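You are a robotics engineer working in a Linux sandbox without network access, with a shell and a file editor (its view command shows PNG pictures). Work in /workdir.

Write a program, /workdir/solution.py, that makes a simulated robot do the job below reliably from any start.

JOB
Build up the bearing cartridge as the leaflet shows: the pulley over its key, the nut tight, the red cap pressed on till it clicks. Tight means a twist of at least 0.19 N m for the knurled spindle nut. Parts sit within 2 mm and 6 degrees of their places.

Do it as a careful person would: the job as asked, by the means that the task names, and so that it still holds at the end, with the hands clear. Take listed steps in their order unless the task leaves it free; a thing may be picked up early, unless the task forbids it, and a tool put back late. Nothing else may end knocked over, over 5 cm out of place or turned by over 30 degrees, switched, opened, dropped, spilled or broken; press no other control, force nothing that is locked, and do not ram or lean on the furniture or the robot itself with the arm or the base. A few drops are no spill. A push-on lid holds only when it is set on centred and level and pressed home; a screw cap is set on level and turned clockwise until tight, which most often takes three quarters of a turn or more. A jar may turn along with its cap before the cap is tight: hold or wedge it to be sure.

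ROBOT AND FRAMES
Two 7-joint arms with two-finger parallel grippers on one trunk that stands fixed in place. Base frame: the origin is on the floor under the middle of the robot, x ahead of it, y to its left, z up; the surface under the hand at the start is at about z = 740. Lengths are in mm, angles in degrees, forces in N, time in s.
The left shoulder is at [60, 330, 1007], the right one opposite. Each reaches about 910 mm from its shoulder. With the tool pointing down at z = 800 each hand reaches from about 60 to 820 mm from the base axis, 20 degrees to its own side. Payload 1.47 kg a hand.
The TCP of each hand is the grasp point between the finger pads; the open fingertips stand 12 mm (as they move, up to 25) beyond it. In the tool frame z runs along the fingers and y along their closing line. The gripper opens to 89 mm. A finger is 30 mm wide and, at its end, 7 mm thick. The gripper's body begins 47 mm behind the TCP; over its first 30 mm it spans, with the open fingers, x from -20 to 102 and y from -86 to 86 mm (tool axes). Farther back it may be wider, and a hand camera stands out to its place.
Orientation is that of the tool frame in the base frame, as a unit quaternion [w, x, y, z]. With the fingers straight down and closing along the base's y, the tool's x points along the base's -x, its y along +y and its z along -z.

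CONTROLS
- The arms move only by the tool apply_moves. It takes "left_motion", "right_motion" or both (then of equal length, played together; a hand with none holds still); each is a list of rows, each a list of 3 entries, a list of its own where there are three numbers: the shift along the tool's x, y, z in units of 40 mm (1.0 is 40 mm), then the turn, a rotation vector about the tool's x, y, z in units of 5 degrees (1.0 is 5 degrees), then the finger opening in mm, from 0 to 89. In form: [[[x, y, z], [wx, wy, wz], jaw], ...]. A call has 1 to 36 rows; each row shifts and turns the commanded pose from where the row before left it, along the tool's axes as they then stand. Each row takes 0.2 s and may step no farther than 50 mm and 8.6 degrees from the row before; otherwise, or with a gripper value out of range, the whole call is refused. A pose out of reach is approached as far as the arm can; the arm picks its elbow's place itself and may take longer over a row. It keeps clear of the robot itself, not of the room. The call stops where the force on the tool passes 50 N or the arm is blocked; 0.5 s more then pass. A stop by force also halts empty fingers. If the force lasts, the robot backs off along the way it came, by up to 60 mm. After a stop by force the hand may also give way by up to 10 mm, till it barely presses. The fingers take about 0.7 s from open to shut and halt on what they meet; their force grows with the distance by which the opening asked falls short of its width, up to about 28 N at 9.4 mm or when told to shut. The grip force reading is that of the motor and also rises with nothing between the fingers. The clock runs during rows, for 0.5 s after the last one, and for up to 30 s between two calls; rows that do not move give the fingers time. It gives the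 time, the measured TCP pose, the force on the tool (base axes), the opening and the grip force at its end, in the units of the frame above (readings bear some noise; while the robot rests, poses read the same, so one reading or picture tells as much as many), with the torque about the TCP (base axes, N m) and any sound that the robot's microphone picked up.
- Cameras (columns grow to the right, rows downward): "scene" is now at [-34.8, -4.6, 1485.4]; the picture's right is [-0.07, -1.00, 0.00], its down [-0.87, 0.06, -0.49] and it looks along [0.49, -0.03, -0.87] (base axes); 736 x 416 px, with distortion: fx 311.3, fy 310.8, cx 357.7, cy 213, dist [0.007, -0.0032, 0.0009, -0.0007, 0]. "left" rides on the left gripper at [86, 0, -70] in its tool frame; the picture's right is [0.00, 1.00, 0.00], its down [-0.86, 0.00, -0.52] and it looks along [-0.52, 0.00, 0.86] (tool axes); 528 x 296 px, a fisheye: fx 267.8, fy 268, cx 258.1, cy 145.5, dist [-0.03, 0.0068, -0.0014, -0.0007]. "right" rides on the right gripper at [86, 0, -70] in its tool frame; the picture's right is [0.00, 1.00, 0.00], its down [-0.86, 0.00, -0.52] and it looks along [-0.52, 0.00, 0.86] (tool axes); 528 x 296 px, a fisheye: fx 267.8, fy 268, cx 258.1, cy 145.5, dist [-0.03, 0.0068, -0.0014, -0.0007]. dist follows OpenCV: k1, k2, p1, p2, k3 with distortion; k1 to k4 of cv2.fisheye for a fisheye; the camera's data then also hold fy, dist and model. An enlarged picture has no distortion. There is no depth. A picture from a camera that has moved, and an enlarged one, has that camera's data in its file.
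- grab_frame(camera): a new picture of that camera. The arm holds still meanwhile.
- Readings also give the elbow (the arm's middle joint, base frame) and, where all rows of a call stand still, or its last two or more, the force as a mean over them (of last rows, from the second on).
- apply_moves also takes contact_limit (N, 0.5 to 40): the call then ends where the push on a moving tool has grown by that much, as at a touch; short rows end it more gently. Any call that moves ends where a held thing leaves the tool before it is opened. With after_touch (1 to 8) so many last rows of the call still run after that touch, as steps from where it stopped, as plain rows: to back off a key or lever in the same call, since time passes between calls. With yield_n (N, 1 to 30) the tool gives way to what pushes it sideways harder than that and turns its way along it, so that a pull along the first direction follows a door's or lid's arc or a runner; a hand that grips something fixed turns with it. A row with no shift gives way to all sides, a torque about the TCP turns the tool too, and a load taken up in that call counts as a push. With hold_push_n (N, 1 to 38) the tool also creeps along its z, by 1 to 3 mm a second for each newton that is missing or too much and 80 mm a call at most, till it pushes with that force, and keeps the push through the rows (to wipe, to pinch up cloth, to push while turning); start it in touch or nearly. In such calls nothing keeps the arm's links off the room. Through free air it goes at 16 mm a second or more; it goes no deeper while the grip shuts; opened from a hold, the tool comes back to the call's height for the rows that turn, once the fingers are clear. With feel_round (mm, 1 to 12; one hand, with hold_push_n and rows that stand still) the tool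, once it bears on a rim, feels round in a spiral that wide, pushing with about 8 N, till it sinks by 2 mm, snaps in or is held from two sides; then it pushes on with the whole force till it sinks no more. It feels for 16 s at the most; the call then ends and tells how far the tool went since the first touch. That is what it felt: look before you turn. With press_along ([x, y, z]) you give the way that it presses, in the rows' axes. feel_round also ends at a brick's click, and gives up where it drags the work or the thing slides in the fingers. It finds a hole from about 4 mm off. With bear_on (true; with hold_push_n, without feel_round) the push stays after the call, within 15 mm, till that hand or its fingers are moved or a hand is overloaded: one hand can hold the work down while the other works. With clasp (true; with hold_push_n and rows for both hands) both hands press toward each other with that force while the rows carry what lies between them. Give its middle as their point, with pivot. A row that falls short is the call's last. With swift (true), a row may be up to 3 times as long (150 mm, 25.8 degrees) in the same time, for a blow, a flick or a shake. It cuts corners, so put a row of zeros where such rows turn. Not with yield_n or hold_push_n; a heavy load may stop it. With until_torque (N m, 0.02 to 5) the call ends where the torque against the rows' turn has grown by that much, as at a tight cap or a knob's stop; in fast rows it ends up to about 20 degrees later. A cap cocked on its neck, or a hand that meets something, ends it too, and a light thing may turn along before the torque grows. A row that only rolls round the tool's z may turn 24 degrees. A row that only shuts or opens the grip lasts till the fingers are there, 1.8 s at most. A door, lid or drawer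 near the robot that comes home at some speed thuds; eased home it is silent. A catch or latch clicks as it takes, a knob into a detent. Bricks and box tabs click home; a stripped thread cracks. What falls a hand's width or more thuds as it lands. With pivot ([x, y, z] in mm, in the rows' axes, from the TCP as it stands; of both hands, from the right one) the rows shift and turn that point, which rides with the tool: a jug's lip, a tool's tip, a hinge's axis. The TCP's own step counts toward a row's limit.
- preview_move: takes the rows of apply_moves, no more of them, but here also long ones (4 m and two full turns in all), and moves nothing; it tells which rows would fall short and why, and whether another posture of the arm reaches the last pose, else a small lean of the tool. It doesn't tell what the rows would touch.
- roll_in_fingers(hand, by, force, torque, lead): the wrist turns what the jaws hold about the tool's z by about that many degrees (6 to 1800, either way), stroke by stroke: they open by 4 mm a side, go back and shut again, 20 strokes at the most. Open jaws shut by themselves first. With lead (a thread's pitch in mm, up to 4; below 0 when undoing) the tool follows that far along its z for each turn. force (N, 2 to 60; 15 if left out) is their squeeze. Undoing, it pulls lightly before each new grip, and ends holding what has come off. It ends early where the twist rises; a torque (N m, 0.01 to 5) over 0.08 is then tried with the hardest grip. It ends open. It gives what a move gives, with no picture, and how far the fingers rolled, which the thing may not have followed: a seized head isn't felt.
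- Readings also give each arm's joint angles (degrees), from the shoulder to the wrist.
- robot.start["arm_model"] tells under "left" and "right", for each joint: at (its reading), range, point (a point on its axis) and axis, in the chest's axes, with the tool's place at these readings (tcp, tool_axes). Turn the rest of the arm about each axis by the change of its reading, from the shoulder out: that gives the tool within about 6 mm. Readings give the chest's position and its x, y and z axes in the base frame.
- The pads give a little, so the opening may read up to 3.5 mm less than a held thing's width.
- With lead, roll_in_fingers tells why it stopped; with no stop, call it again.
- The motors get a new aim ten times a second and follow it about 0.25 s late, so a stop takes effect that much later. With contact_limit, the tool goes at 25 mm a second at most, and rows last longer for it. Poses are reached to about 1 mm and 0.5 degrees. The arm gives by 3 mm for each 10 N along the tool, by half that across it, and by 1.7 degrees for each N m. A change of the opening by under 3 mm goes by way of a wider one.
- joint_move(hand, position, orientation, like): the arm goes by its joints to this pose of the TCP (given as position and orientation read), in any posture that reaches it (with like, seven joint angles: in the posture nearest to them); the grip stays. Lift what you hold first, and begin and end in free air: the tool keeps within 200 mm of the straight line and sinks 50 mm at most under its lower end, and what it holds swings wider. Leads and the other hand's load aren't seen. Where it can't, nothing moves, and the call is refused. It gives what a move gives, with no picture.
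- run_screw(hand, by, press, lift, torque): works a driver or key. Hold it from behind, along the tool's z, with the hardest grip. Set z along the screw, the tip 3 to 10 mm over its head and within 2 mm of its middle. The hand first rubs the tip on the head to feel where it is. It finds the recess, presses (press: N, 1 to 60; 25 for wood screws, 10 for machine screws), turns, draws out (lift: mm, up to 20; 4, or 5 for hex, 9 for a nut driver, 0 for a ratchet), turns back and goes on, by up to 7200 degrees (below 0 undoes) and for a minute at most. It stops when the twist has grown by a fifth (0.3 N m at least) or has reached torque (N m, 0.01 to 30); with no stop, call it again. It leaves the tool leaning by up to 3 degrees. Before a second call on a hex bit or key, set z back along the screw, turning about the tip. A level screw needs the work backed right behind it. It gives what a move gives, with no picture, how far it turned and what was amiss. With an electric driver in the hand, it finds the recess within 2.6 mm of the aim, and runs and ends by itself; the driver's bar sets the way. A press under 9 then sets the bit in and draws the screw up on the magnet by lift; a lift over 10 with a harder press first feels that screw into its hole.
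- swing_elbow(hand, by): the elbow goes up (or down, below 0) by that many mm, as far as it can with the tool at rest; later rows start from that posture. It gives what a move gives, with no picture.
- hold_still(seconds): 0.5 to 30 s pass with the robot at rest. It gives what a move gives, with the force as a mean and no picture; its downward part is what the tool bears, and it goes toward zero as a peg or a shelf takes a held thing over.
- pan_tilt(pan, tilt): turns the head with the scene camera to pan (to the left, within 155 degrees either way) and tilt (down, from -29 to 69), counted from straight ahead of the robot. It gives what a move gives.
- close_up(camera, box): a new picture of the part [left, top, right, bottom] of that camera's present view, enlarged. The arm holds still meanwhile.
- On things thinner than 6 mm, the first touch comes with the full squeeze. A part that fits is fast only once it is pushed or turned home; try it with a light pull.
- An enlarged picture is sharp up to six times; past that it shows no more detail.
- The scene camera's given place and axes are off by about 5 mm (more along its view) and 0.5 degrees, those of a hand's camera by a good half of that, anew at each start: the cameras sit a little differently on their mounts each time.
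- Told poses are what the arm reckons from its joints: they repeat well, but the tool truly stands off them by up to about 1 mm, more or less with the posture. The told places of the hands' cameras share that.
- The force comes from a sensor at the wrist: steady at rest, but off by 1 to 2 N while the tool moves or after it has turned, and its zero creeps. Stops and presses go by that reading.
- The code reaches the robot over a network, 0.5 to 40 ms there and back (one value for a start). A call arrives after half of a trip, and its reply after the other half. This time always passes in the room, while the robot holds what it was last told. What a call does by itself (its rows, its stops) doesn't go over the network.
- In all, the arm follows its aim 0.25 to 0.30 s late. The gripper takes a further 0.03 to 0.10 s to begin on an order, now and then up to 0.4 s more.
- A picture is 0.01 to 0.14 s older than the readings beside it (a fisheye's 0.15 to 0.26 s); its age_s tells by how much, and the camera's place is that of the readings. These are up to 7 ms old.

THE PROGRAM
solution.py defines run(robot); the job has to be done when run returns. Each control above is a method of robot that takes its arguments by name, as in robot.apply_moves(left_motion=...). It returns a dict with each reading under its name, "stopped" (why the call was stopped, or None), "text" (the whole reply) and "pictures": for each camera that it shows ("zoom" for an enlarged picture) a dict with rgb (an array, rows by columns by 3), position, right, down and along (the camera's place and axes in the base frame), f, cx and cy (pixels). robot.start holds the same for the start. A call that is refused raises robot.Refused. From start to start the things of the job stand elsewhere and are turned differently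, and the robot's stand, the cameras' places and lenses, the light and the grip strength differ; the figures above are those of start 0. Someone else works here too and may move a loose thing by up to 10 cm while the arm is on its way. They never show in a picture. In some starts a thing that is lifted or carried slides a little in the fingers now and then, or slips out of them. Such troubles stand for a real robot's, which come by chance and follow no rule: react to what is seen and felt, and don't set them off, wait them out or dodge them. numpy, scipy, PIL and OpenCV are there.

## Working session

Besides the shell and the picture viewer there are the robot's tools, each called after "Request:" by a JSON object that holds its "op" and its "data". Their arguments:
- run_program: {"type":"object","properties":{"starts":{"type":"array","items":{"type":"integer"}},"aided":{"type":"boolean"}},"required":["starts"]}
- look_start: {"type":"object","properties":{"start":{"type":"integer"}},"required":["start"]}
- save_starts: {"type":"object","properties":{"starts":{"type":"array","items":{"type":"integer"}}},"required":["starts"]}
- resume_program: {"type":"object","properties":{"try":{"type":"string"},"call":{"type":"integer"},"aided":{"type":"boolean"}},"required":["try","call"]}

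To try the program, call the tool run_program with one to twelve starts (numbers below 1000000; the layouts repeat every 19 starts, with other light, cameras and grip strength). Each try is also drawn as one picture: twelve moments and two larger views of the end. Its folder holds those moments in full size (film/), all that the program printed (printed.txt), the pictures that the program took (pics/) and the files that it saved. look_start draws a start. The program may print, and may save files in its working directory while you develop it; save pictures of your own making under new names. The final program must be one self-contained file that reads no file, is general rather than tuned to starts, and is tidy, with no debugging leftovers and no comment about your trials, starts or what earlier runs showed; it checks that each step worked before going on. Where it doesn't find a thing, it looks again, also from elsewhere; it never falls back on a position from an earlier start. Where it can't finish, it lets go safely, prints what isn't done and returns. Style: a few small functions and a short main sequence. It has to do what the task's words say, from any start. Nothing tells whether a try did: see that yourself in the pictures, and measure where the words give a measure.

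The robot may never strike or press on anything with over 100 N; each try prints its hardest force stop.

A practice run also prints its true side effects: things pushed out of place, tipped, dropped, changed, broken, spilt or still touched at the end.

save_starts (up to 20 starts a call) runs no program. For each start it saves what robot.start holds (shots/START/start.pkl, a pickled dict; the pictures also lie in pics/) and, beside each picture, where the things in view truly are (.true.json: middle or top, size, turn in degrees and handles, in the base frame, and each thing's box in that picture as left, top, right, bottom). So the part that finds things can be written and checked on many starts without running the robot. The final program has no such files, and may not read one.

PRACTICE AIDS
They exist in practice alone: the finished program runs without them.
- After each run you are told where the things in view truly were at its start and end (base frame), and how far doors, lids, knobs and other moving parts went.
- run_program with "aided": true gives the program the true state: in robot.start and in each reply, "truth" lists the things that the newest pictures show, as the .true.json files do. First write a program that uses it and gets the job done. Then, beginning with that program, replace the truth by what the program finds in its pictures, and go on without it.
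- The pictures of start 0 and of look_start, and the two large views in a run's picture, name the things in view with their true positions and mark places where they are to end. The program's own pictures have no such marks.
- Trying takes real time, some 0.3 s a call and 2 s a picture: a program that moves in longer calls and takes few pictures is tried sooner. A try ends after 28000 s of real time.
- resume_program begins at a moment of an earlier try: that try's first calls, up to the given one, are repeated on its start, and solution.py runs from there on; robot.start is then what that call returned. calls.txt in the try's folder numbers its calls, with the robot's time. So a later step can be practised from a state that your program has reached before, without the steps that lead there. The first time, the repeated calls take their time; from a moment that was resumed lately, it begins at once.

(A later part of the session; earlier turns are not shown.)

```bash
cd /workdir; ls; wc -l dev/main.py; sed -n 1,380p dev/main.py
```

```text
dev
mont.py
p.sh
pics
runs
shots
show.sh
solution.py
start0
1066 dev/main.py
"""Builds up the bearing cartridge on its upright spindle.

The scene camera finds the parts, and a hand camera measures each one on the bench and again in
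the fingers. The lower parts are held from the side, so that the hand passes the spindle and
carries them right down to their seats; the upper ones are held from above.
Lengths are in mm and angles in degrees. The place of a part is the middle of its underside.
"""
from collections import Counter, namedtuple
from contextlib import suppress
from functools import partial
from itertools import cycle, product

import cv2
import numpy as np
from scipy.optimize import least_squares, minimize
from scipy.spatial.transform import Rotation

# ---------------------------------------------------------------- the parts

# face: (inner radius, outer radius, height) of a flat band in the part's colour.
# edges: (radius, height) of its further circular edges. grip: (width, height of the fingertips).
# least_fit: how well its edges have to show for it to count as seen.
Kind = namedtuple("Kind", "name colour radius height face edges grip least_fit", defaults=(None, None))
COVER = Kind("bearing cover", "black", 29, 10, (17.3, 28.8, 10), ((16.3, 9),), (58, 1), 0.4)
BEARING = Kind("ball bearing", "orange", 23.5, 12, (16, 20.4, 12), ((22.7, 12), (13.6, 12), (12.6, 11)), (47, 1), 0.3)
NARROW = Kind("narrow spacer", "steel", 16, 30, (13.4, 15.5, 30), ((16, 29.5), (12.6, 29.2)), (32, 12), 0.27)
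WIDE = Kind("wide spacer", "steel", 23, 30, (17.5, 22.5, 30), ((23, 29.5), (16.3, 28.8)), (46, 12), 0.27)
HOUSING = Kind("spindle housing", "blue", 29, 67, (25.1, 28.8, 67), ((23.6, 65.5),), (58, 45), 0.35)
RING = Kind("brass ring", "brass", 16, 14, (13.4, 15.5, 14), ((16, 13.5), (12.6, 13.2)), (32, 2), 0.27)
PULLEY = Kind("toothed pulley", "steel", 27, 18, (10.6, 27, 18), ((9.6, 17),), (52.5, 3.5), 0.4)
DISC = Kind("encoder disc", "black", 25, 12, (10.5, 14.5, 12), ((20.5, 4), (24.9, 3.7), (9.6, 11.2)), (30, 5.5), 0.23)
WASHER = Kind("thrust washer", "steel", 17, 8, (9, 16.5, 8), ((17, 7.5), (8.2, 7.2)), (34, 1), 0.3)
NUT = Kind("spindle nut", "black", 19, 17, (9, 18.3, 17), ((8.2, 16.2),), (38, 4), 0.35)
CAP = Kind("end cap", "red", 11, 20, (0, 10.2, 20), ((11, 19.2),), (22, 4), 0.2)
FLANGE = Kind("spindle", "steel", 48, 16, (0, 47.6, 16), ())
TIP = Kind("spindle tip", "steel", 6, 176, (0, 4.8, 176), ((6, 174.7),))

# The parts with unlike ends, upside down. These grips leave the lower half to the other hand.
UPTURNED = {DISC: DISC._replace(face=(10.5, 24.6, 12), edges=((9.6, 11.2),), grip=(50, 7), least_fit=0.35),
            NUT: NUT._replace(face=(9, 14.2, 17), edges=((18.5, 13), (8.2, 16.2)), grip=(38, 7), least_fit=0.29),
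            CAP: CAP._replace(face=(6.2, 10.9, 19.2), edges=(), grip=(22, 10.5))}

# The leaflet's order, with the height of each seat over the bench.
STEPS = [(COVER, 16), (BEARING, 26), (BEARING, 38), (NARROW, 50), (WIDE, 50), (BEARING, 80),
         (HOUSING, 26), (RING, 92), (COVER, 93), (PULLEY, 106), (DISC, 124), (WASHER, 136),
         (NUT, 144), (CAP, 164)]

BENCH = 740.0
TRUNK = (-40, 0, 110, 800)        # x, y, radius and height over the bench
UP = np.array([0.0, 0.0, 1.0])
CARRY = TIP.height + 16           # height of a carried part over the bench
BACKWARD, UPRIGHT, LEANING, SIDEWAYS, LEVEL = -27, 0, 25, 63, 90    # tilts of the hand from the vertical
DEEPEST_UPRIGHT = 100             # below this seat an upright hand's palm meets the spindle's tip


class Trouble(Exception):
    """A step did not go as planned."""


# ---------------------------------------------------------------- pictures

def project(pic, points):
    """Pixels at which a picture shows points of the base frame."""
    rel = np.asarray(points, float) - pic["position"]
    x, y, z = (rel @ pic[axis] for axis in ("right", "down", "along"))
    if pic.get("model") == "fisheye":
        off_axis = np.hypot(x, y) + 1e-9
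        angle = np.arctan2(off_axis, z)
        scale = angle * np.polyval([*pic["dist"][::-1], 1], angle ** 2) / off_axis
    else:
        scale = 1 / np.maximum(z, 1)
    return np.stack([pic["f"] * x * scale + pic["cx"], pic["f"] * y * scale + pic["cy"]], -1)


def sample(image, pic, points):
    """An image's values where its picture shows these points."""
    pixels = project(pic, points).astype(np.float32)
    values = cv2.remap(image, pixels.reshape(-1, *pixels.shape[-2:]), None, cv2.INTER_LINEAR,
                       borderMode=cv2.BORDER_REPLICATE)
    return values.reshape(pixels.shape[:-1] + image.shape[2:])


def tones(pic, blur=0.6):
    """The picture's colours as logarithms, whose differences don't depend on the light."""
    return cv2.GaussianBlur(np.log(pic["rgb"].astype(np.float32) + 20), (0, 0), blur)


def remounted(pic, shift, turn=Rotation.identity()):
    """The picture with its camera shifted and turned."""
    axes = {axis: turn.apply(np.array(pic[axis])) for axis in ("right", "down", "along")}
    return {**pic, **axes, "position": pic["position"] + shift}


def close_up(robot, camera, view, points):
    """An enlarged picture of these points, given the camera's present whole view."""
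    pixels, size = project(view, points), np.array(view["rgb"].shape[1::-1])
    low = np.clip(pixels.min(0), 0, size - 20)
    high = np.clip(pixels.max(0), low + 20, size)
    return robot.close_up(camera=camera, box=[int(v) for v in (*low, *high)])["pictures"]["zoom"]


def heading(angle):
    angle = np.radians(angle)
    return np.stack([np.cos(angle), np.sin(angle), np.zeros_like(angle)], -1)


def wrapped(angle):
    return (angle + 180) % 360 - 180


def circle(radius, height, count=60):
    return radius * heading(np.linspace(0, 360, count, endpoint=False)) + height * UP


def lattice(*axes):
    return np.stack(np.meshgrid(*axes, indexing="ij"), -1).astype(float)


def edges_of(kind):
    inner, outer, height = kind.face
    return [(radius, height) for radius in (inner, outer) if radius] + list(kind.edges)


def contrast(image, pic, one_side, other_side, summary=np.mean):
    """How well (0 to 1) an edge shows between two rows of points."""
    step = np.linalg.norm(sample(image, pic, one_side) - sample(image, pic, other_side), axis=-1)
    return summary(step / (step + 0.4), axis=-1)


def locate(pic, kind, guess, reach, hinge=None):
    """Fits a part's edges to a close picture, within reach (x, y, z) of the guess.

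    Gives its place, its lean about the hinge axis (if there is one) and how well it fits.
    """
    pixels_per_mm = pic["f"] / ((guess + kind.height * UP - pic["position"]) @ pic["along"])
    free = np.flatnonzero([*reach, hinge is not None])
    shifts = lattice(*(np.linspace(-r, r, 2 * round(r / 0.7) + 1) for r in reach)).reshape(-1, 1, 3)
    bounds = (np.append(guess, 0) + np.outer([-1, 1], np.append(reach, 9) + 1)).T[free]
    pose = None
    for gap in (0.6, 0.25):
        image = tones(pic, max(0.7, 0.6 * gap * pixels_per_mm))
        sides = [np.vstack([circle(r + d, h) for r, h in edges_of(kind)]) for d in (-gap, gap)]
        if pose is None:
            best = contrast(image, pic, *(guess + shifts + side for side in sides)).argmax()
            pose = np.append(guess + shifts[best, 0], 0)

        def misfit(values):
            pose[free] = values
            lean = Rotation.from_rotvec(pose[3] * (UP if hinge is None else hinge), degrees=True)
            return -contrast(image, pic, *(pose[:3] + lean.apply(side) for side in sides))

        simplex = pose[free] + gap * np.eye(len(free) + 1, len(free), -1)
        fit = -misfit(minimize(misfit, pose[free], method="Nelder-Mead", bounds=bounds,
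                               options={"initial_simplex": simplex, "xatol": 0.01}).x)
    return pose[:3], pose[3], fit


def upside_down(pic, kind, place):
    """Whether the part at this place looks more like its upturned self."""
    def margin(shape):
        return locate(pic, shape, place, (4, 4, 0))[2] - shape.least_fit

    return kind in UPTURNED and margin(UPTURNED[kind]) > margin(kind)


def locate_on_spindle(pic, kind, foot, seat):
    """The place of a part on the spindle, at its seat or higher, by the near half of its edges; or None."""
    near = circle(1, 0) @ (pic["position"] - foot) > 0
    places = foot + lattice([-0.5, 0, 0.5], [-0.5, 0, 0.5], np.arange(seat - 2, TIP.height, 0.5)).reshape(-1, 1, 3)
    fits = np.mean([contrast(tones(pic, 0.7), pic, *(places + circle(r + gap, h)[near] for gap in (-0.3, 0.3)),
                             summary=partial(np.percentile, q=30)) for r, h in edges_of(kind)], 0)
    return places[fits.argmax(), 0] if fits.max() > kind.least_fit else None


# Dark marks on the spindle with its key toward x: the key lies midway between two bolts.
KEY = lattice([10, 12], np.linspace(-2.8, 2.8, 5), np.linspace(110, 121, 6)).reshape(-1, 3)
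BOLTS = np.vstack([39 * heading(angle) + circle(3.4, FLANGE.height, 12) for angle in range(30, 360, 60)])


def turned(points, angles):
    """The points turned about the vertical by each of the angles."""
    return points @ Rotation.from_rotvec(np.outer(-angles, UP), degrees=True).as_matrix()


def key_direction(pics, foot, marks, angles):
    """Toward which of the angles the spindle's key points, going by these dark marks."""
    light = sum(sample(tones(pic), pic, foot + turned(marks, angles)).mean((1, 2)) for pic in pics)
    return angles[light.argmin()]


def keyway_direction(pic, place):
    """Where the slot in the pulley's bore points."""
    def outline(grow):
        flanks = lattice(np.linspace(10.3, 12, 5), [-3.2 - grow, 3.2 + grow], PULLEY.height)
        end = lattice(12.5 + grow, np.linspace(-2.7, 2.7, 8), PULLEY.height)
        return place + turned(np.vstack([flanks.reshape(-1, 3), end.reshape(-1, 3)]), angles)

    angles = np.arange(0, 360, 0.5)
    fits = sum(contrast(tones(pic, 1), pic, outline(-gap), outline(gap)) for gap in (0.25, 0.6))
    return angles[fits.argmax()]


def locate_fallen(pic, kind, guess, reach=18, axes=range(0, 180, 5)):
    """Fits a part that lies on its side; gives the spot under its middle, its axis and how well it fits."""
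    def outline(axis, grow):
        frame = attitude(axis, 90)
        view = frame.inv().apply(guess + kind.radius * UP - pic["position"])
        rim, half = circle(kind.radius + grow, 0, 32), (kind.height / 2 + grow) * np.sign(view[2]) * UP
        flank = (kind.radius + 0.2 + grow) * np.cross(UP, view) / np.linalg.norm(view[:2])
        lines = [side * flank + share * half for side in (-1, 1) for share in np.linspace(-0.9, 0.9, 12)]
        bore = circle(max(kind.face[0] - 0.6, 0) - grow, 0, 24) - half
        return kind.radius * UP + frame.apply(np.vstack([rim - half, rim[rim @ view < 0] + half, bore, lines]))

    def fit_along(axis):
        spot = guess
        for span, gap in ((reach, 0.8), (1.2, 0.2)):
            steps = np.arange(-span, span + gap / 2, gap)
            spots = spot + lattice(steps, steps, 0).reshape(-1, 1, 3)
            fits = contrast(tones(pic, 0.7 + gap), pic, *(spots + outline(axis, grow - 0.2) for grow in (-gap, gap)))
            spot = spots[fits.argmax(), 0]
        return spot, axis, fits.max()

    return max(map(fit_along, axes), key=lambda result: result[2])


# ---------------------------------------------------------------- the bench from above

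MAP = lattice(np.arange(150, 950), np.arange(-680, 680), BENCH)[:, :, 0]    # one cell per mm


def top_view(pics):
    """Pictures from one viewpoint laid on the map, as tones relative to the wood's."""
    layers, margins = [], []
    for pic in pics:
        pixels = project(pic, MAP)
        layers.append(sample(tones(pic), pic, MAP))
        margins.append(np.minimum(pixels, pic["rgb"].shape[1::-1] - pixels).min(-1))
    top = np.choose(np.argmax(margins, 0)[..., None], layers)
    shown = top[np.max(margins, 0) > 0][::7]
    warmth = shown[:, 0] - shown[:, 2]
    return top - np.median(shown[warmth >= np.percentile(warmth, 85) - 0.2], 0)


def colour_masks(top):
    red, green, blue = top.transpose(2, 0, 1)
    light, cool = top.mean(-1), blue - red
    return {"steel": (cool > 0.25) & (cool < 1.1) & (light > -0.55),
            "black": (cool > 0.2) & (cool < 1.1) & (light < -0.25),
            "blue": cool > 1.1,
            "brass": (green - blue > 0.2) & (red - green < 0.25),
            "orange": (red - green > 0.15) & (cool < -0.1) & (blue - green < 0.2),
            "red": (red - green > 0.45) & (blue - green > 0.15),
            "wood": (abs(red - green) < 0.12) & (abs(blue - green) < 0.14) & (light > -0.5)}


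def at_height(layer, eye, height):
    """A layer of the top view, shrunk so that things of this height lie over their own feet."""
    grow = (eye[2] - BENCH) / (eye[2] - BENCH - height)
    row, column = (eye - MAP[0, 0])[:2] * (1 - grow)
    return cv2.warpAffine(layer.astype(np.float32), np.array([[grow, 0, column], [0, grow, row]]), layer.shape[::-1],
                          flags=cv2.INTER_LINEAR | cv2.WARP_INVERSE_MAP, borderMode=cv2.BORDER_REPLICATE)


def edge_field(top):
    """Edge directions as the cosine and sine of the doubled angle, fading out for weak edges."""
    across, down = (cv2.Sobel(top, -1, *order, scale=1 / 8) for order in ((1, 0), (0, 1)))
    power = (across ** 2 + down ** 2).sum(-1) + 0.04 ** 2
    return (across ** 2 - down ** 2).sum(-1) / power, (2 * across * down).sum(-1) / power


def likeness(kind, top, masks, field, eye):
    """A map of how much (0 to 1) each place looks like this part, by its colour and its edges."""
    down, across = np.mgrid[-58:59, -58:59]
    radius, angle = np.hypot(across, down), 2 * np.arctan2(down, across)

    def mean(layer, inner, outer, height, weight=1):
        band = (radius >= inner) & (radius <= outer)
        return cv2.filter2D(at_height(layer, eye, height), -1, band * weight / band.sum())

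    inner, outer, height = kind.face
    tests = [mean(masks[kind.colour], *kind.face) / 0.7,
             mean(masks["wood"], kind.radius + 5, kind.radius + 9, 0) / 0.4]
    if kind.colour == "steel" and inner:
        blue = top[..., 2]
        tests += [(mean(blue, *kind.face) - mean(blue, r - 1, r + 1, height)) / 0.2 for r in (inner - 3, outer + 3)]
    rims = [abs(sum(mean(layer, r - 0.8, r + 0.8, h, wave(angle)) for layer, wave in zip(field, (np.cos, np.sin))))
            for r, h in edges_of(kind)[:3]]
    return np.min(tests, 0).clip(0, 1) * np.min(rims, 0)


def find_parts(pics, kinds):
    """Likely places of these kinds of part, as (likeness, kind, place)."""
    top = top_view(pics)
    masks, field = colour_masks(top), edge_field(top)
    found = []
    for kind in kinds:
        score = likeness(kind, top, masks, field, pics[0]["position"])
        peaks = (score > 0.3) & (score == cv2.dilate(score, np.ones((21, 21))))
        found += [(value, kind, place) for value, place in zip(score[peaks], MAP[peaks])]
    return found


def choose_parts(found, wanted, foot):
    """The likeliest finds that don't overlap, no more than wanted of each kind, as (kind, place).

    Clearly seen bearings go first, as their rings look like spacers.
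    """
    chosen, room = [], Counter(wanted)
    for score, kind, place in sorted(found, key=lambda find: (find[1] is not BEARING or find[0] < 0.5, -find[0])):
        apart = (np.linalg.norm(place - spot) > 0.8 * (kind.radius + other.radius)
                 for other, spot in chosen + [(FLANGE, foot)])
        if score > 0.42 and room[kind] > 0 and all(apart):
            chosen.append((kind, place))
            room[kind] -= 1
    return chosen


def find_clutter(pics, parts, foot):
    """Whatever is neither bench, upright part nor spindle: a mask, and columns (x, y, radius, height).

    Tall things are set back as they rise, the way the leaflet leans.
    """
    eye = pics[0]["position"]
    covered = ~colour_masks(top_view(pics))["wood"]
    other = covered.astype(np.uint8)
    known = [(place, kind.radius, kind.height) for kind, place in parts + [(FLANGE, foot)]]
    for place, radius, height in known + [(foot, HOUSING.radius, 136), (foot, NUT.radius, CARRY)]:
        for grow in (eye[2] - BENCH) / (eye[2] - BENCH - np.linspace(0, height, 12)):
            row, column = (eye + grow * (place - eye) - MAP[0, 0])[:2]
            cv2.circle(other, (int(column), int(row)), int(grow * radius + 6), 0, -1)
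    busy = cv2.morphologyEx(other, cv2.MORPH_OPEN, np.ones((9, 9), np.uint8))
    front = np.argmax(covered.mean(1) < 0.6) + 10
    busy[:front] = busy[front:front + 80].all(0)
    tall = np.mean([at_height(covered, eye, height) for height in range(0, 200, 10)], 0) > 0.9
    columns = []
    for mask, setback, height in ((~tall, 0, 85), (tall, 0, 40), (tall, 17, 85), (tall, 35, 150), (tall, 65, 280)):
        cells = cv2.dilate(busy & mask, np.ones((5, 5), np.uint8))[::8, ::8]
        rim = cells > cv2.erode(cells, np.ones((3, 3), np.uint8))
        rim[::3, ::3] |= cells[::3, ::3] > 0
        columns += [(x + setback, y, 4, height) for x, y, _ in MAP[::8, ::8][rim]]
    return other, columns


# ---------------------------------------------------------------- the arms

def attitude(yaw, tilt):
    """The tool's rotation with its camera toward yaw and its fingers swung that way by tilt."""
    return Rotation.from_euler("ZXY", [yaw, 180, tilt], degrees=True)


def fingertip(opening):
    """How far the fingertips stand beyond the TCP."""
    return np.sqrt(55 ** 2 - (opening / 2 - 9) ** 2) - 30


def hold_point(kind, tilt):
    """The place of a gripped part in the tool frame; tilted fingers hold by their lower corners."""
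    width, lift = kind.grip
    corner = np.array([-15.0 * np.sign(tilt), 0, fingertip(width)])
    ahead = {BACKWARD: -3, UPRIGHT: 0, LEANING: 3, SIDEWAYS: -2}[tilt]
    return corner + attitude(0, tilt).inv().apply([ahead, 0, -lift])


class Arm:
    """One arm. It moves its point: a place in the tool frame, mostly that of the held part."""

    def __init__(self, robot, side):
        self.robot, self.side, self.reply = robot, side, robot.start
        self.shoulder = np.array([60.0, 330 if side == "left" else -330, BENCH])
        self.point, self.yaw, self.tilt, self.opening = np.zeros(3), 0, 0, 89
        self.lens, self.camera_error = robot.start["pictures"][side], np.zeros(6)
        self.foot = None      # of the spindle, as this arm reckons it
        self.origin = None    # the place, yaw and tilt of the last grip
        self.failures = []    # the places, yaws and tilts that it could not reach
        self.parked, self.heard_snap = False, False

    def read(self, name):
        return np.array(self.reply[f"{self.side}_{name}"], float)

    @property
```

```bash
cd /workdir; sed -n 380,760p dev/main.py
```

```text
    @property
    def rotation(self):
        return Rotation.from_quat(np.roll(self.read("orientation"), -1))

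    @property
    def place(self):
        return self.read("position") + self.rotation.apply(self.point)

    def bearing(self, place):
        """The direction of a place from the shoulder."""
        return np.degrees(np.arctan2(*(place - self.shoulder)[1::-1]))

    @property
    def swing(self):
        """The hand's yaw from the arm's own direction, kept off the wrist's limits."""
        return np.clip(self.yaw - self.bearing(self.place), -140, 140)

    def call(self, control, **options):
        """Uses a control; tells whether it ran to its end."""
        try:
            self.reply = getattr(self.robot, control)(**options)
        except self.robot.Refused as refusal:
            raise Trouble(f"{control} was refused: {refusal}") from refusal
        self.parked = False
        self.heard_snap |= "snap" in self.reply["text"]
        return not self.reply["stopped"]

    def play(self, rows, **options):
        """Plays rows of (shift, turn) in the tool's axes; tells whether they all ran."""
        rows = [[list(np.divide(shift, 40)), list(np.divide(turn, 5)), float(self.opening)] for shift, turn in rows]
        return all(self.call("apply_moves", **{f"{self.side}_motion": rows[first:first + 36]}, **options)
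                   for first in range(0, len(rows), 36))

    def rest(self):
        self.play([(np.zeros(3), np.zeros(3))])

    def set_fingers(self, opening):
        self.opening = opening
        self.rest()

    def move(self, place, yaw=None, tilt=None, speed=150, **options):
        """Takes the point straight to a place; tells whether nothing stopped it."""
        rows, tcp, rotation = [], self.read("position"), self.rotation
        if (attitude(self.yaw, self.tilt) * rotation.inv()).magnitude() > np.radians(2.5):
            true_yaw, _, lean = (rotation * attitude(0, 0)).as_euler("ZXY", degrees=True)
            self.yaw, self.tilt = self.yaw + wrapped(true_yaw - self.yaw), -lean
        start = np.array([*self.place, self.yaw, self.tilt])
        end = np.array([*place, self.yaw if yaw is None else yaw, self.tilt if tilt is None else tilt])
        way = end - start
        count = int(max(np.linalg.norm(way[:3]) / (0.2 * speed), np.linalg.norm(way[3:]) / 5)) + 1
        shares = np.arange(1, count + 1) / count
        if not options:
            shares = (1 - np.cos(np.pi * shares)) / 2
        for pose in start + np.outer(shares, way):
            turned_to = attitude(*pose[3:])
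            moved_to = pose[:3] - turned_to.apply(self.point)
            rows.append((rotation.inv().apply(moved_to - tcp), (rotation.inv() * turned_to).as_rotvec(degrees=True)))
            tcp, rotation = moved_to, turned_to
        self.yaw, self.tilt = end[3:]
        return self.play(rows, **options)

    def fail(self, place, what):
        """Remembers not to go there in this attitude again."""
        self.failures.append((place, self.yaw, self.tilt))
        raise Trouble(f"the {self.side} arm {what}")

    def go(self, place, yaw=None, tilt=None):
        """A move through free air."""
        if not self.move(place, yaw, tilt):
            if "left the tool" in self.reply["stopped"]:
                raise Trouble("the part slipped out of the fingers")
            self.fail(place, "met something")

    def settle(self, place):
        """A move through free air that ends as exactly as the arm can."""
        for _ in range(4):
            self.go(place)
            if np.abs(self.place - place).max() < 0.6:
                return
        if np.abs(self.place - place).max() > 2:
            self.fail(place, "fell short")

    def rise(self):
        if self.place[2] < BENCH + CARRY - 3:
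            self.go(over(self.place))

    def travel(self, place, yaw, tilt, height=CARRY):
        """Goes over a place. It crosses the bench near the spindle or in front of it, clear of the leaflet."""
        self.rise()
        back = self.foot[0] + 110
        if self.place[0] > back:
            self.go(over([back, self.place[1]], self.place[2] - BENCH))
        if place[0] > back:
            self.go(over([back, place[1]]), yaw, tilt)
        self.go(over(place, height), yaw, tilt)

    def come_to_middle(self, swing):
        """Goes upright over the middle of the bench."""
        middle = self.shoulder * [7, 0.2, 1]
        self.travel(middle, self.bearing(middle) + swing, UPRIGHT, 280)

    def reach_out(self, place, yaw, tilt):
        """Goes over a place by way of the middle. A hand turned there before it tilts keeps the elbow up."""
        swing = yaw - self.bearing(place)
        self.come_to_middle(90 * np.sign(swing) if tilt == SIDEWAYS else swing)
        self.travel(place, yaw, tilt)
        if np.linalg.norm((self.place - place)[:2]) > 12:
            self.fail(place, "fell short")

    def park(self):
        """Goes to the resting posture, high over the bench and out of the scene camera's way."""
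        if self.parked:
            return
        if self.foot is not None:
            with suppress(Trouble):
                self.come_to_middle(self.swing)
        self.call("joint_move", hand=self.side, position=list(self.shoulder + [340, 0, 480]),
                  orientation=[0, 1, 0, 0], like=[0, -20, 0, 100, 0, 100, 0])
        self.point, self.yaw, self.tilt, self.parked = np.zeros(3), 0, 0, True

    def corrected(self, pic, rotation, error):
        turn = Rotation.from_rotvec(rotation.apply(error[3:]), degrees=True)
        return remounted(pic, rotation.apply(error[:3]), turn)

    def look(self, points):
        """A close picture of these points from the hand's camera."""
        mount = self.rotation.apply([[86, 0, -70], [0, 1, 0], [-0.856, 0, -0.517], [-0.517, 0, 0.856]])
        view = {**self.lens, **dict(zip(("position", "right", "down", "along"), mount))}
        pic = close_up(self.robot, self.side, remounted(view, self.read("position")), points)
        return self.corrected(pic, self.rotation, self.camera_error)


def over(place, height=CARRY):
    return np.array([place[0], place[1], BENCH + height])


def calibrate(arm, guess):
    """Views the spindle from all round, to learn where it stands and how the hand's camera sits."""
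    views = []
    for swing, tilt, height in ((-110, 0, 215), (-50, SIDEWAYS, 215), (0, 0, 260), (50, SIDEWAYS, 215), (110, 0, 215)):
        arm.go(over(guess, height), arm.bearing(guess) + swing, tilt)
        arm.rest()
        reach = 8 if views else 28
        pic = arm.look(guess + np.vstack([circle(FLANGE.radius + reach, FLANGE.height), circle(8 + reach, TIP.height)]))
        flange = locate(pic, FLANGE, guess, (reach, reach, 0))[0]
        flange, _, fit = locate(pic, FLANGE, flange, (3, 3, 6))
        if fit > 0.25:
            guess = guess if views else over(flange, 0)
            views.append((pic, arm.rotation, flange, locate(pic, TIP, flange, (2.5, 2.5, 0))[0]))
    if len(views) < 4:
        raise Trouble("the hand's camera does not make out the spindle")

    def misfits(values):
        error, foot = values[:6], values[6:]
        out = [error[:3] / 15, error[3:], [(foot[2] - BENCH) / 3]]
        for pic, rotation, flange, tip in views:
            true = arm.corrected(pic, rotation, error)
            for seen, top in ((tip, TIP.height * UP), (flange, FLANGE.height * UP)):
                distance = np.linalg.norm(foot + top - true["position"])
                out.append((project(true, foot + top) - project(pic, seen + top)) * distance / pic["f"])
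            out.append([(distance - np.linalg.norm(flange + top - pic["position"])) / 2])
        return np.concatenate(out)

    values = least_squares(misfits, np.append(np.zeros(6), guess), loss="soft_l1", f_scale=0.3).x
    arm.camera_error, arm.foot = values[:6], values[6:]
    arm.park()
    return [arm.corrected(pic, rotation, arm.camera_error) for pic, rotation, _, _ in views]


# ---------------------------------------------------------------- the cell

class Cell:
    """The robot and what it knows of the bench."""

    def __init__(self, robot):
        self.robot = robot
        self.arms = [Arm(robot, "left"), Arm(robot, "right")]
        self.view, self.scene_error = None, np.zeros(3)
        self.foot, self.key = None, None
        self.mounted, self.parts, self.clutter, self.clutter_masks = [], [], [], []
        self.doubts = []      # the kinds and places of finds that a closer look did not bear out

    def park(self):
        for arm in self.arms:
            arm.park()

    def aim_head(self, pan, tilt):
        self.robot.pan_tilt(pan=pan, tilt=tilt)
        self.robot.hold_still(seconds=0.5)
        self.view = self.robot.grab_frame(camera="scene")["pictures"]["scene"]

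    def look(self, points):
        return remounted(close_up(self.robot, "scene", self.view, points), self.scene_error)

    def look_at_bench(self):
        return [self.look(lattice(xs, ys, BENCH).reshape(-1, 3))
                for xs in ((470, 950), (150, 490)) for ys in ((-680, 15), (-15, 680))]

    def find_spindle(self):
        self.park()
        for pan, tilt in ((0, 55), (15, 48), (-15, 62)):
            self.aim_head(pan, tilt)
            found = find_parts(self.look_at_bench(), [FLANGE])
            if found:
                break
        else:
            raise Trouble("the spindle is not to be seen")
        seen = max(found, key=lambda find: find[0])[2]
        pics = [pic for arm in self.arms for pic in calibrate(arm, seen)]
        self.foot = np.mean([arm.foot for arm in self.arms], 0)
        between_bolts = key_direction(pics, self.foot, BOLTS, np.arange(0, 60, 0.5))
        self.key = key_direction(pics, self.foot, KEY, between_bolts + np.arange(0, 360, 60))
        self.scene_error = self.scene_error + self.foot - seen

    def credible(self, find):
        return sum(kind is find[1] and np.linalg.norm(place - find[2]) < 25 for kind, place in self.doubts) < 2

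    def survey(self, wanted):
        """Finds the wanted parts; the hands look for those that the scene camera misses."""
        pics = self.look_at_bench()
        found = list(filter(self.credible, find_parts(pics, set(wanted))))
        for arm in self.arms:
            if len(choose_parts(found, wanted, self.foot)) < len(wanted):
                found += filter(self.credible, find_parts(self.look_from_side(arm), set(wanted)))
        self.parts = choose_parts(found, wanted, self.foot)
        mask, self.clutter = find_clutter(pics, self.parts, self.foot)
        self.clutter_masks = self.clutter_masks[:1] + [mask]

    def find_fallen(self, kind):
        """Looks for a part where something new lies; gives the spot and its axis, or None if it is upside down."""
        self.doubts.clear()
        new = self.clutter_masks[-1] > cv2.dilate(self.clutter_masks[0], np.ones((5, 5), np.uint8))
        density = cv2.GaussianBlur(new.astype(np.float32), (0, 0), kind.radius / 2)
        seen = MAP[np.unravel_index(density.argmax(), density.shape)]
        sight = seen - self.view["position"]
        guess = over(seen + sight * kind.radius / sight[2], 0)
        pic = self.look(seen + circle(kind.radius + 40, 0))
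        finds = [locate_fallen(pic, kind, guess)]
        if kind in UPTURNED:
            spot, _, fit = locate(pic, UPTURNED[kind], guess, (25, 25, 0))
            finds.append((spot, None, fit))
        spot, axis, fit = max(finds, key=lambda find: find[2])
        if density.max() < 0.3 or fit < 0.15:
            raise Trouble(f"no {kind.name} is to be seen")
        self.clutter = [c for c in self.clutter if np.hypot(*(seen[:2] - c[:2])) > kind.radius + kind.height / 2 + 12]
        return spot, axis

    def look_from_side(self, arm):
        """Pictures of the bench on this arm's side and behind the spindle."""
        side = np.sign(arm.shoulder[1])
        arm.go(self.foot + [-70, 170 * side, 330], 0, LEANING)
        arm.rest()
        pics = [arm.look(self.foot + lattice(xs, side * np.array(ys), 0).reshape(-1, 3))
                for xs, ys in (((-250, 280), (150, 500)), ((-250, 280), (-100, 200)), ((30, 280), (-110, 110)))]
        arm.park()
        return pics

    def obstacles(self, but=None, spindle=True):
        """All that stands in the hand's way, as columns (x, y, radius, height)."""
        columns = self.clutter + [TRUNK] + [(*arm.shoulder[:2], 105, 400) for arm in self.arms]
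        columns += [(*place[:2], kind.radius, kind.height) for kind, place in self.parts if place is not but]
        if spindle:
            columns += [(*self.foot[:2], max(kind.radius, 13), seat + kind.height)
                        for kind, seat in [(FLANGE, 0), (TIP, 0)] + self.mounted]
        return np.array(columns)

    def free_spots(self, kind, place):
        """Spots on the bench with room for a part, the nearest to its place first."""
        spots = self.foot + lattice(np.arange(-170, 71, 40), np.arange(-360, 361, 40), 0).reshape(-1, 3)
        obstacles = self.obstacles(place)
        gaps = (np.linalg.norm(spots[:, None, :2] - obstacles[:, :2], axis=-1) - obstacles[:, 2]).min(1)
        return sorted(spots[gaps > kind.radius + 25], key=lambda spot: np.linalg.norm(spot - place))

    def follow_spindle(self, slide):
        """The spindle stands loose on the bench, and may slide a little."""
        if np.linalg.norm(slide) > 1:
            for owner in (self, *self.arms):
                owner.foot = owner.foot + slide

    def find_on_spindle(self, kind, seat):
        """Looks down on the spindle; gives the place of a part on it, at its seat or higher, or None."""
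        arm, other = sorted(self.arms, key=lambda arm: np.linalg.norm(self.foot - arm.shoulder) + 60 * arm.parked)
        other.park()
        arm.travel(arm.foot, arm.bearing(arm.foot) + arm.swing, UPRIGHT, 225)
        arm.set_fingers(89)
        pic = arm.look(arm.foot + np.vstack([circle(FLANGE.radius + 9, FLANGE.height), circle(20, TIP.height)]))
        arm.park()
        foot, _, fit = locate(pic, FLANGE, arm.foot, (8, 8, 0))
        if fit < 0.2:
            self.find_spindle()
            raise Trouble("the spindle was not where it had been")
        self.follow_spindle(foot - arm.foot)
        self.key = key_direction([pic], foot, BOLTS, self.key + np.arange(-30, 30, 0.5))
        return locate_on_spindle(pic, kind, foot, seat)

    def find_axis(self, arm):
        """The spindle's foot as an arm reckons it in its present posture."""
        foot, _, fit = locate(arm.look(arm.foot + circle(20, TIP.height)), TIP, arm.foot, (4, 4, 0))
        if fit < 0.2:
            arm.fail(arm.foot, "does not see the spindle's tip")
        self.follow_spindle(foot - arm.foot)
        return foot


# ---------------------------------------------------------------- choosing a grip

Grip = namedtuple("Grip", "room arm yaw tilt end_yaw end_tilt")
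NO_GRIP = Grip(-np.inf, None, 0, 0, 0, 0)
ENOUGH_ROOM = 6


def hand_spheres(kind):
    """The opened hand and its wrist as spheres (x, y, z, radius) in the tool frame."""
    half, tip = kind.grip[0] / 2 + 7, fingertip(kind.grip[0])
    side = [(x, half + radius - 1, z, radius) for x in (-10, 0, 10)
            for z, radius in ((tip - 4, 5), (tip - 13, 6), (tip - 24, 8), (tip - 38, 11))]
    side += [(0, half + 24, tip - 60, 18), (0, half + 30, tip - 80, 18), (0, 50, -85, 24),
             (0, 30, -65, 21), (0, 22, -95, 32), (0, 14, -125, 40)]
    middle = [(0, 0, -65, 21), (92, 0, -80, 28), (62, 0, -108, 18), (0, 0, -165, 44), (0, 0, -205, 50),
              (0, 0, -250, 75)]
    return np.array(side + [(x, -y, z, radius) for x, y, z, radius in side] + middle)


def room_for_hand(arm, kind, place, yaw, tilt, obstacles):
    """The least gap between the obstacles and a hand, with its forearm, that grips a part at this place."""
    spheres = hand_spheres(kind)
    centres = place + attitude(yaw, tilt).apply(spheres[:, :3] - hold_point(kind, tilt))
    forearm = centres[-1] + np.outer([0.1, 0.2, 0.3], arm.shoulder + 400 * UP - centres[-1])
    centres, radii = np.vstack([centres, forearm]), np.append(spheres[:, 3], [55] * len(forearm))
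    beside = np.linalg.norm(centres[:, None, :2] - obstacles[:, :2], axis=-1) - obstacles[:, 2]
    above = centres[:, 2:] - BENCH - obstacles[:, 3]
    return (np.hypot(beside.clip(0), above.clip(0)).min(1) - radii).min()


def swings(tilt, sense):
    """The hand's yaws, from the arm's own direction, between which the wrist turns smoothly."""
    return sense * np.arange(42, 101, 6) if tilt == SIDEWAYS else np.arange(abs(tilt) - 155, 156 - abs(tilt), 5)


def rate_yaws(arm, kind, place, tilt, sense, obstacles):
    """Each yaw at which the arm reaches a part there, with the room left, less a little for strain."""
    rated = []
    for swing in swings(tilt, sense):
        yaw = arm.bearing(place) + swing
        wrist = np.linalg.norm((place - arm.shoulder - 262 * np.sin(np.radians(tilt)) * heading(yaw))[:2])
        cramped = tilt == SIDEWAYS and (wrist < 345 or np.linalg.norm((place - arm.shoulder)[:2]) < 390)
        failed = any(np.linalg.norm((place - spot)[:2]) < 30 and abs(yaw - bad_yaw) < 20 and tilt == bad_tilt
                     for spot, bad_yaw, bad_tilt in arm.failures)
        if 245 < wrist < 675 and not cramped and not failed:
            strain = abs(abs(swing) - tilt) / 100 + abs(wrist - 450) / 100
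            rated.append((min(room_for_hand(arm, kind, place, yaw, tilt, obstacles), 22) - strain, yaw))
    return rated


def plan_grip(cell, kind, place, goal, tilt, end_tilt=None, allowed=lambda arm, yaw, end_yaw: True):
    """The roomiest of the allowed grips that take a part from its place to the goal."""
    end_tilt = tilt if end_tilt is None else end_tilt
    here, there = (cell.obstacles(place, np.linalg.norm((spot - cell.foot)[:2]) > 20) for spot in (place, goal))
    grips = [NO_GRIP]
    for arm, sense in product(cell.arms, (1, -1) if SIDEWAYS in (tilt, end_tilt) else (1,)):
        ends = rate_yaws(arm, kind, goal, end_tilt, sense, there)
        grips += [Grip(min(room, end_room) + (room + end_room) / 20, arm, yaw, tilt, end_yaw, end_tilt)
                  for room, yaw in rate_yaws(arm, kind, place, tilt, sense, here)
                  for end_room, end_yaw in ends if allowed(arm, yaw, end_yaw)]
    return max(grips, key=lambda grip: grip.room)


def plan_detour(cell, kind, place, goal, ways):
    """The best of some ways to move a part to a free spot, from where it can go on to the goal."""
    options = [(-np.inf, NO_GRIP, None)]
    for spot in cell.free_spots(kind, place):
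        onward = plan_grip(cell, kind, spot, goal, tilt_for(goal)).room
        if onward > ENOUGH_ROOM:
            for way in ways:
                grip = plan_grip(cell, kind, place, spot, *way)
                options.append((min(grip.room, onward - 4, 14) - grip.tilt / 40, grip, spot))
        if max(option[0] for option in options) > 12 or len(options) > 60:
            break
    return max(options, key=lambda option: option[0])[1:]
```

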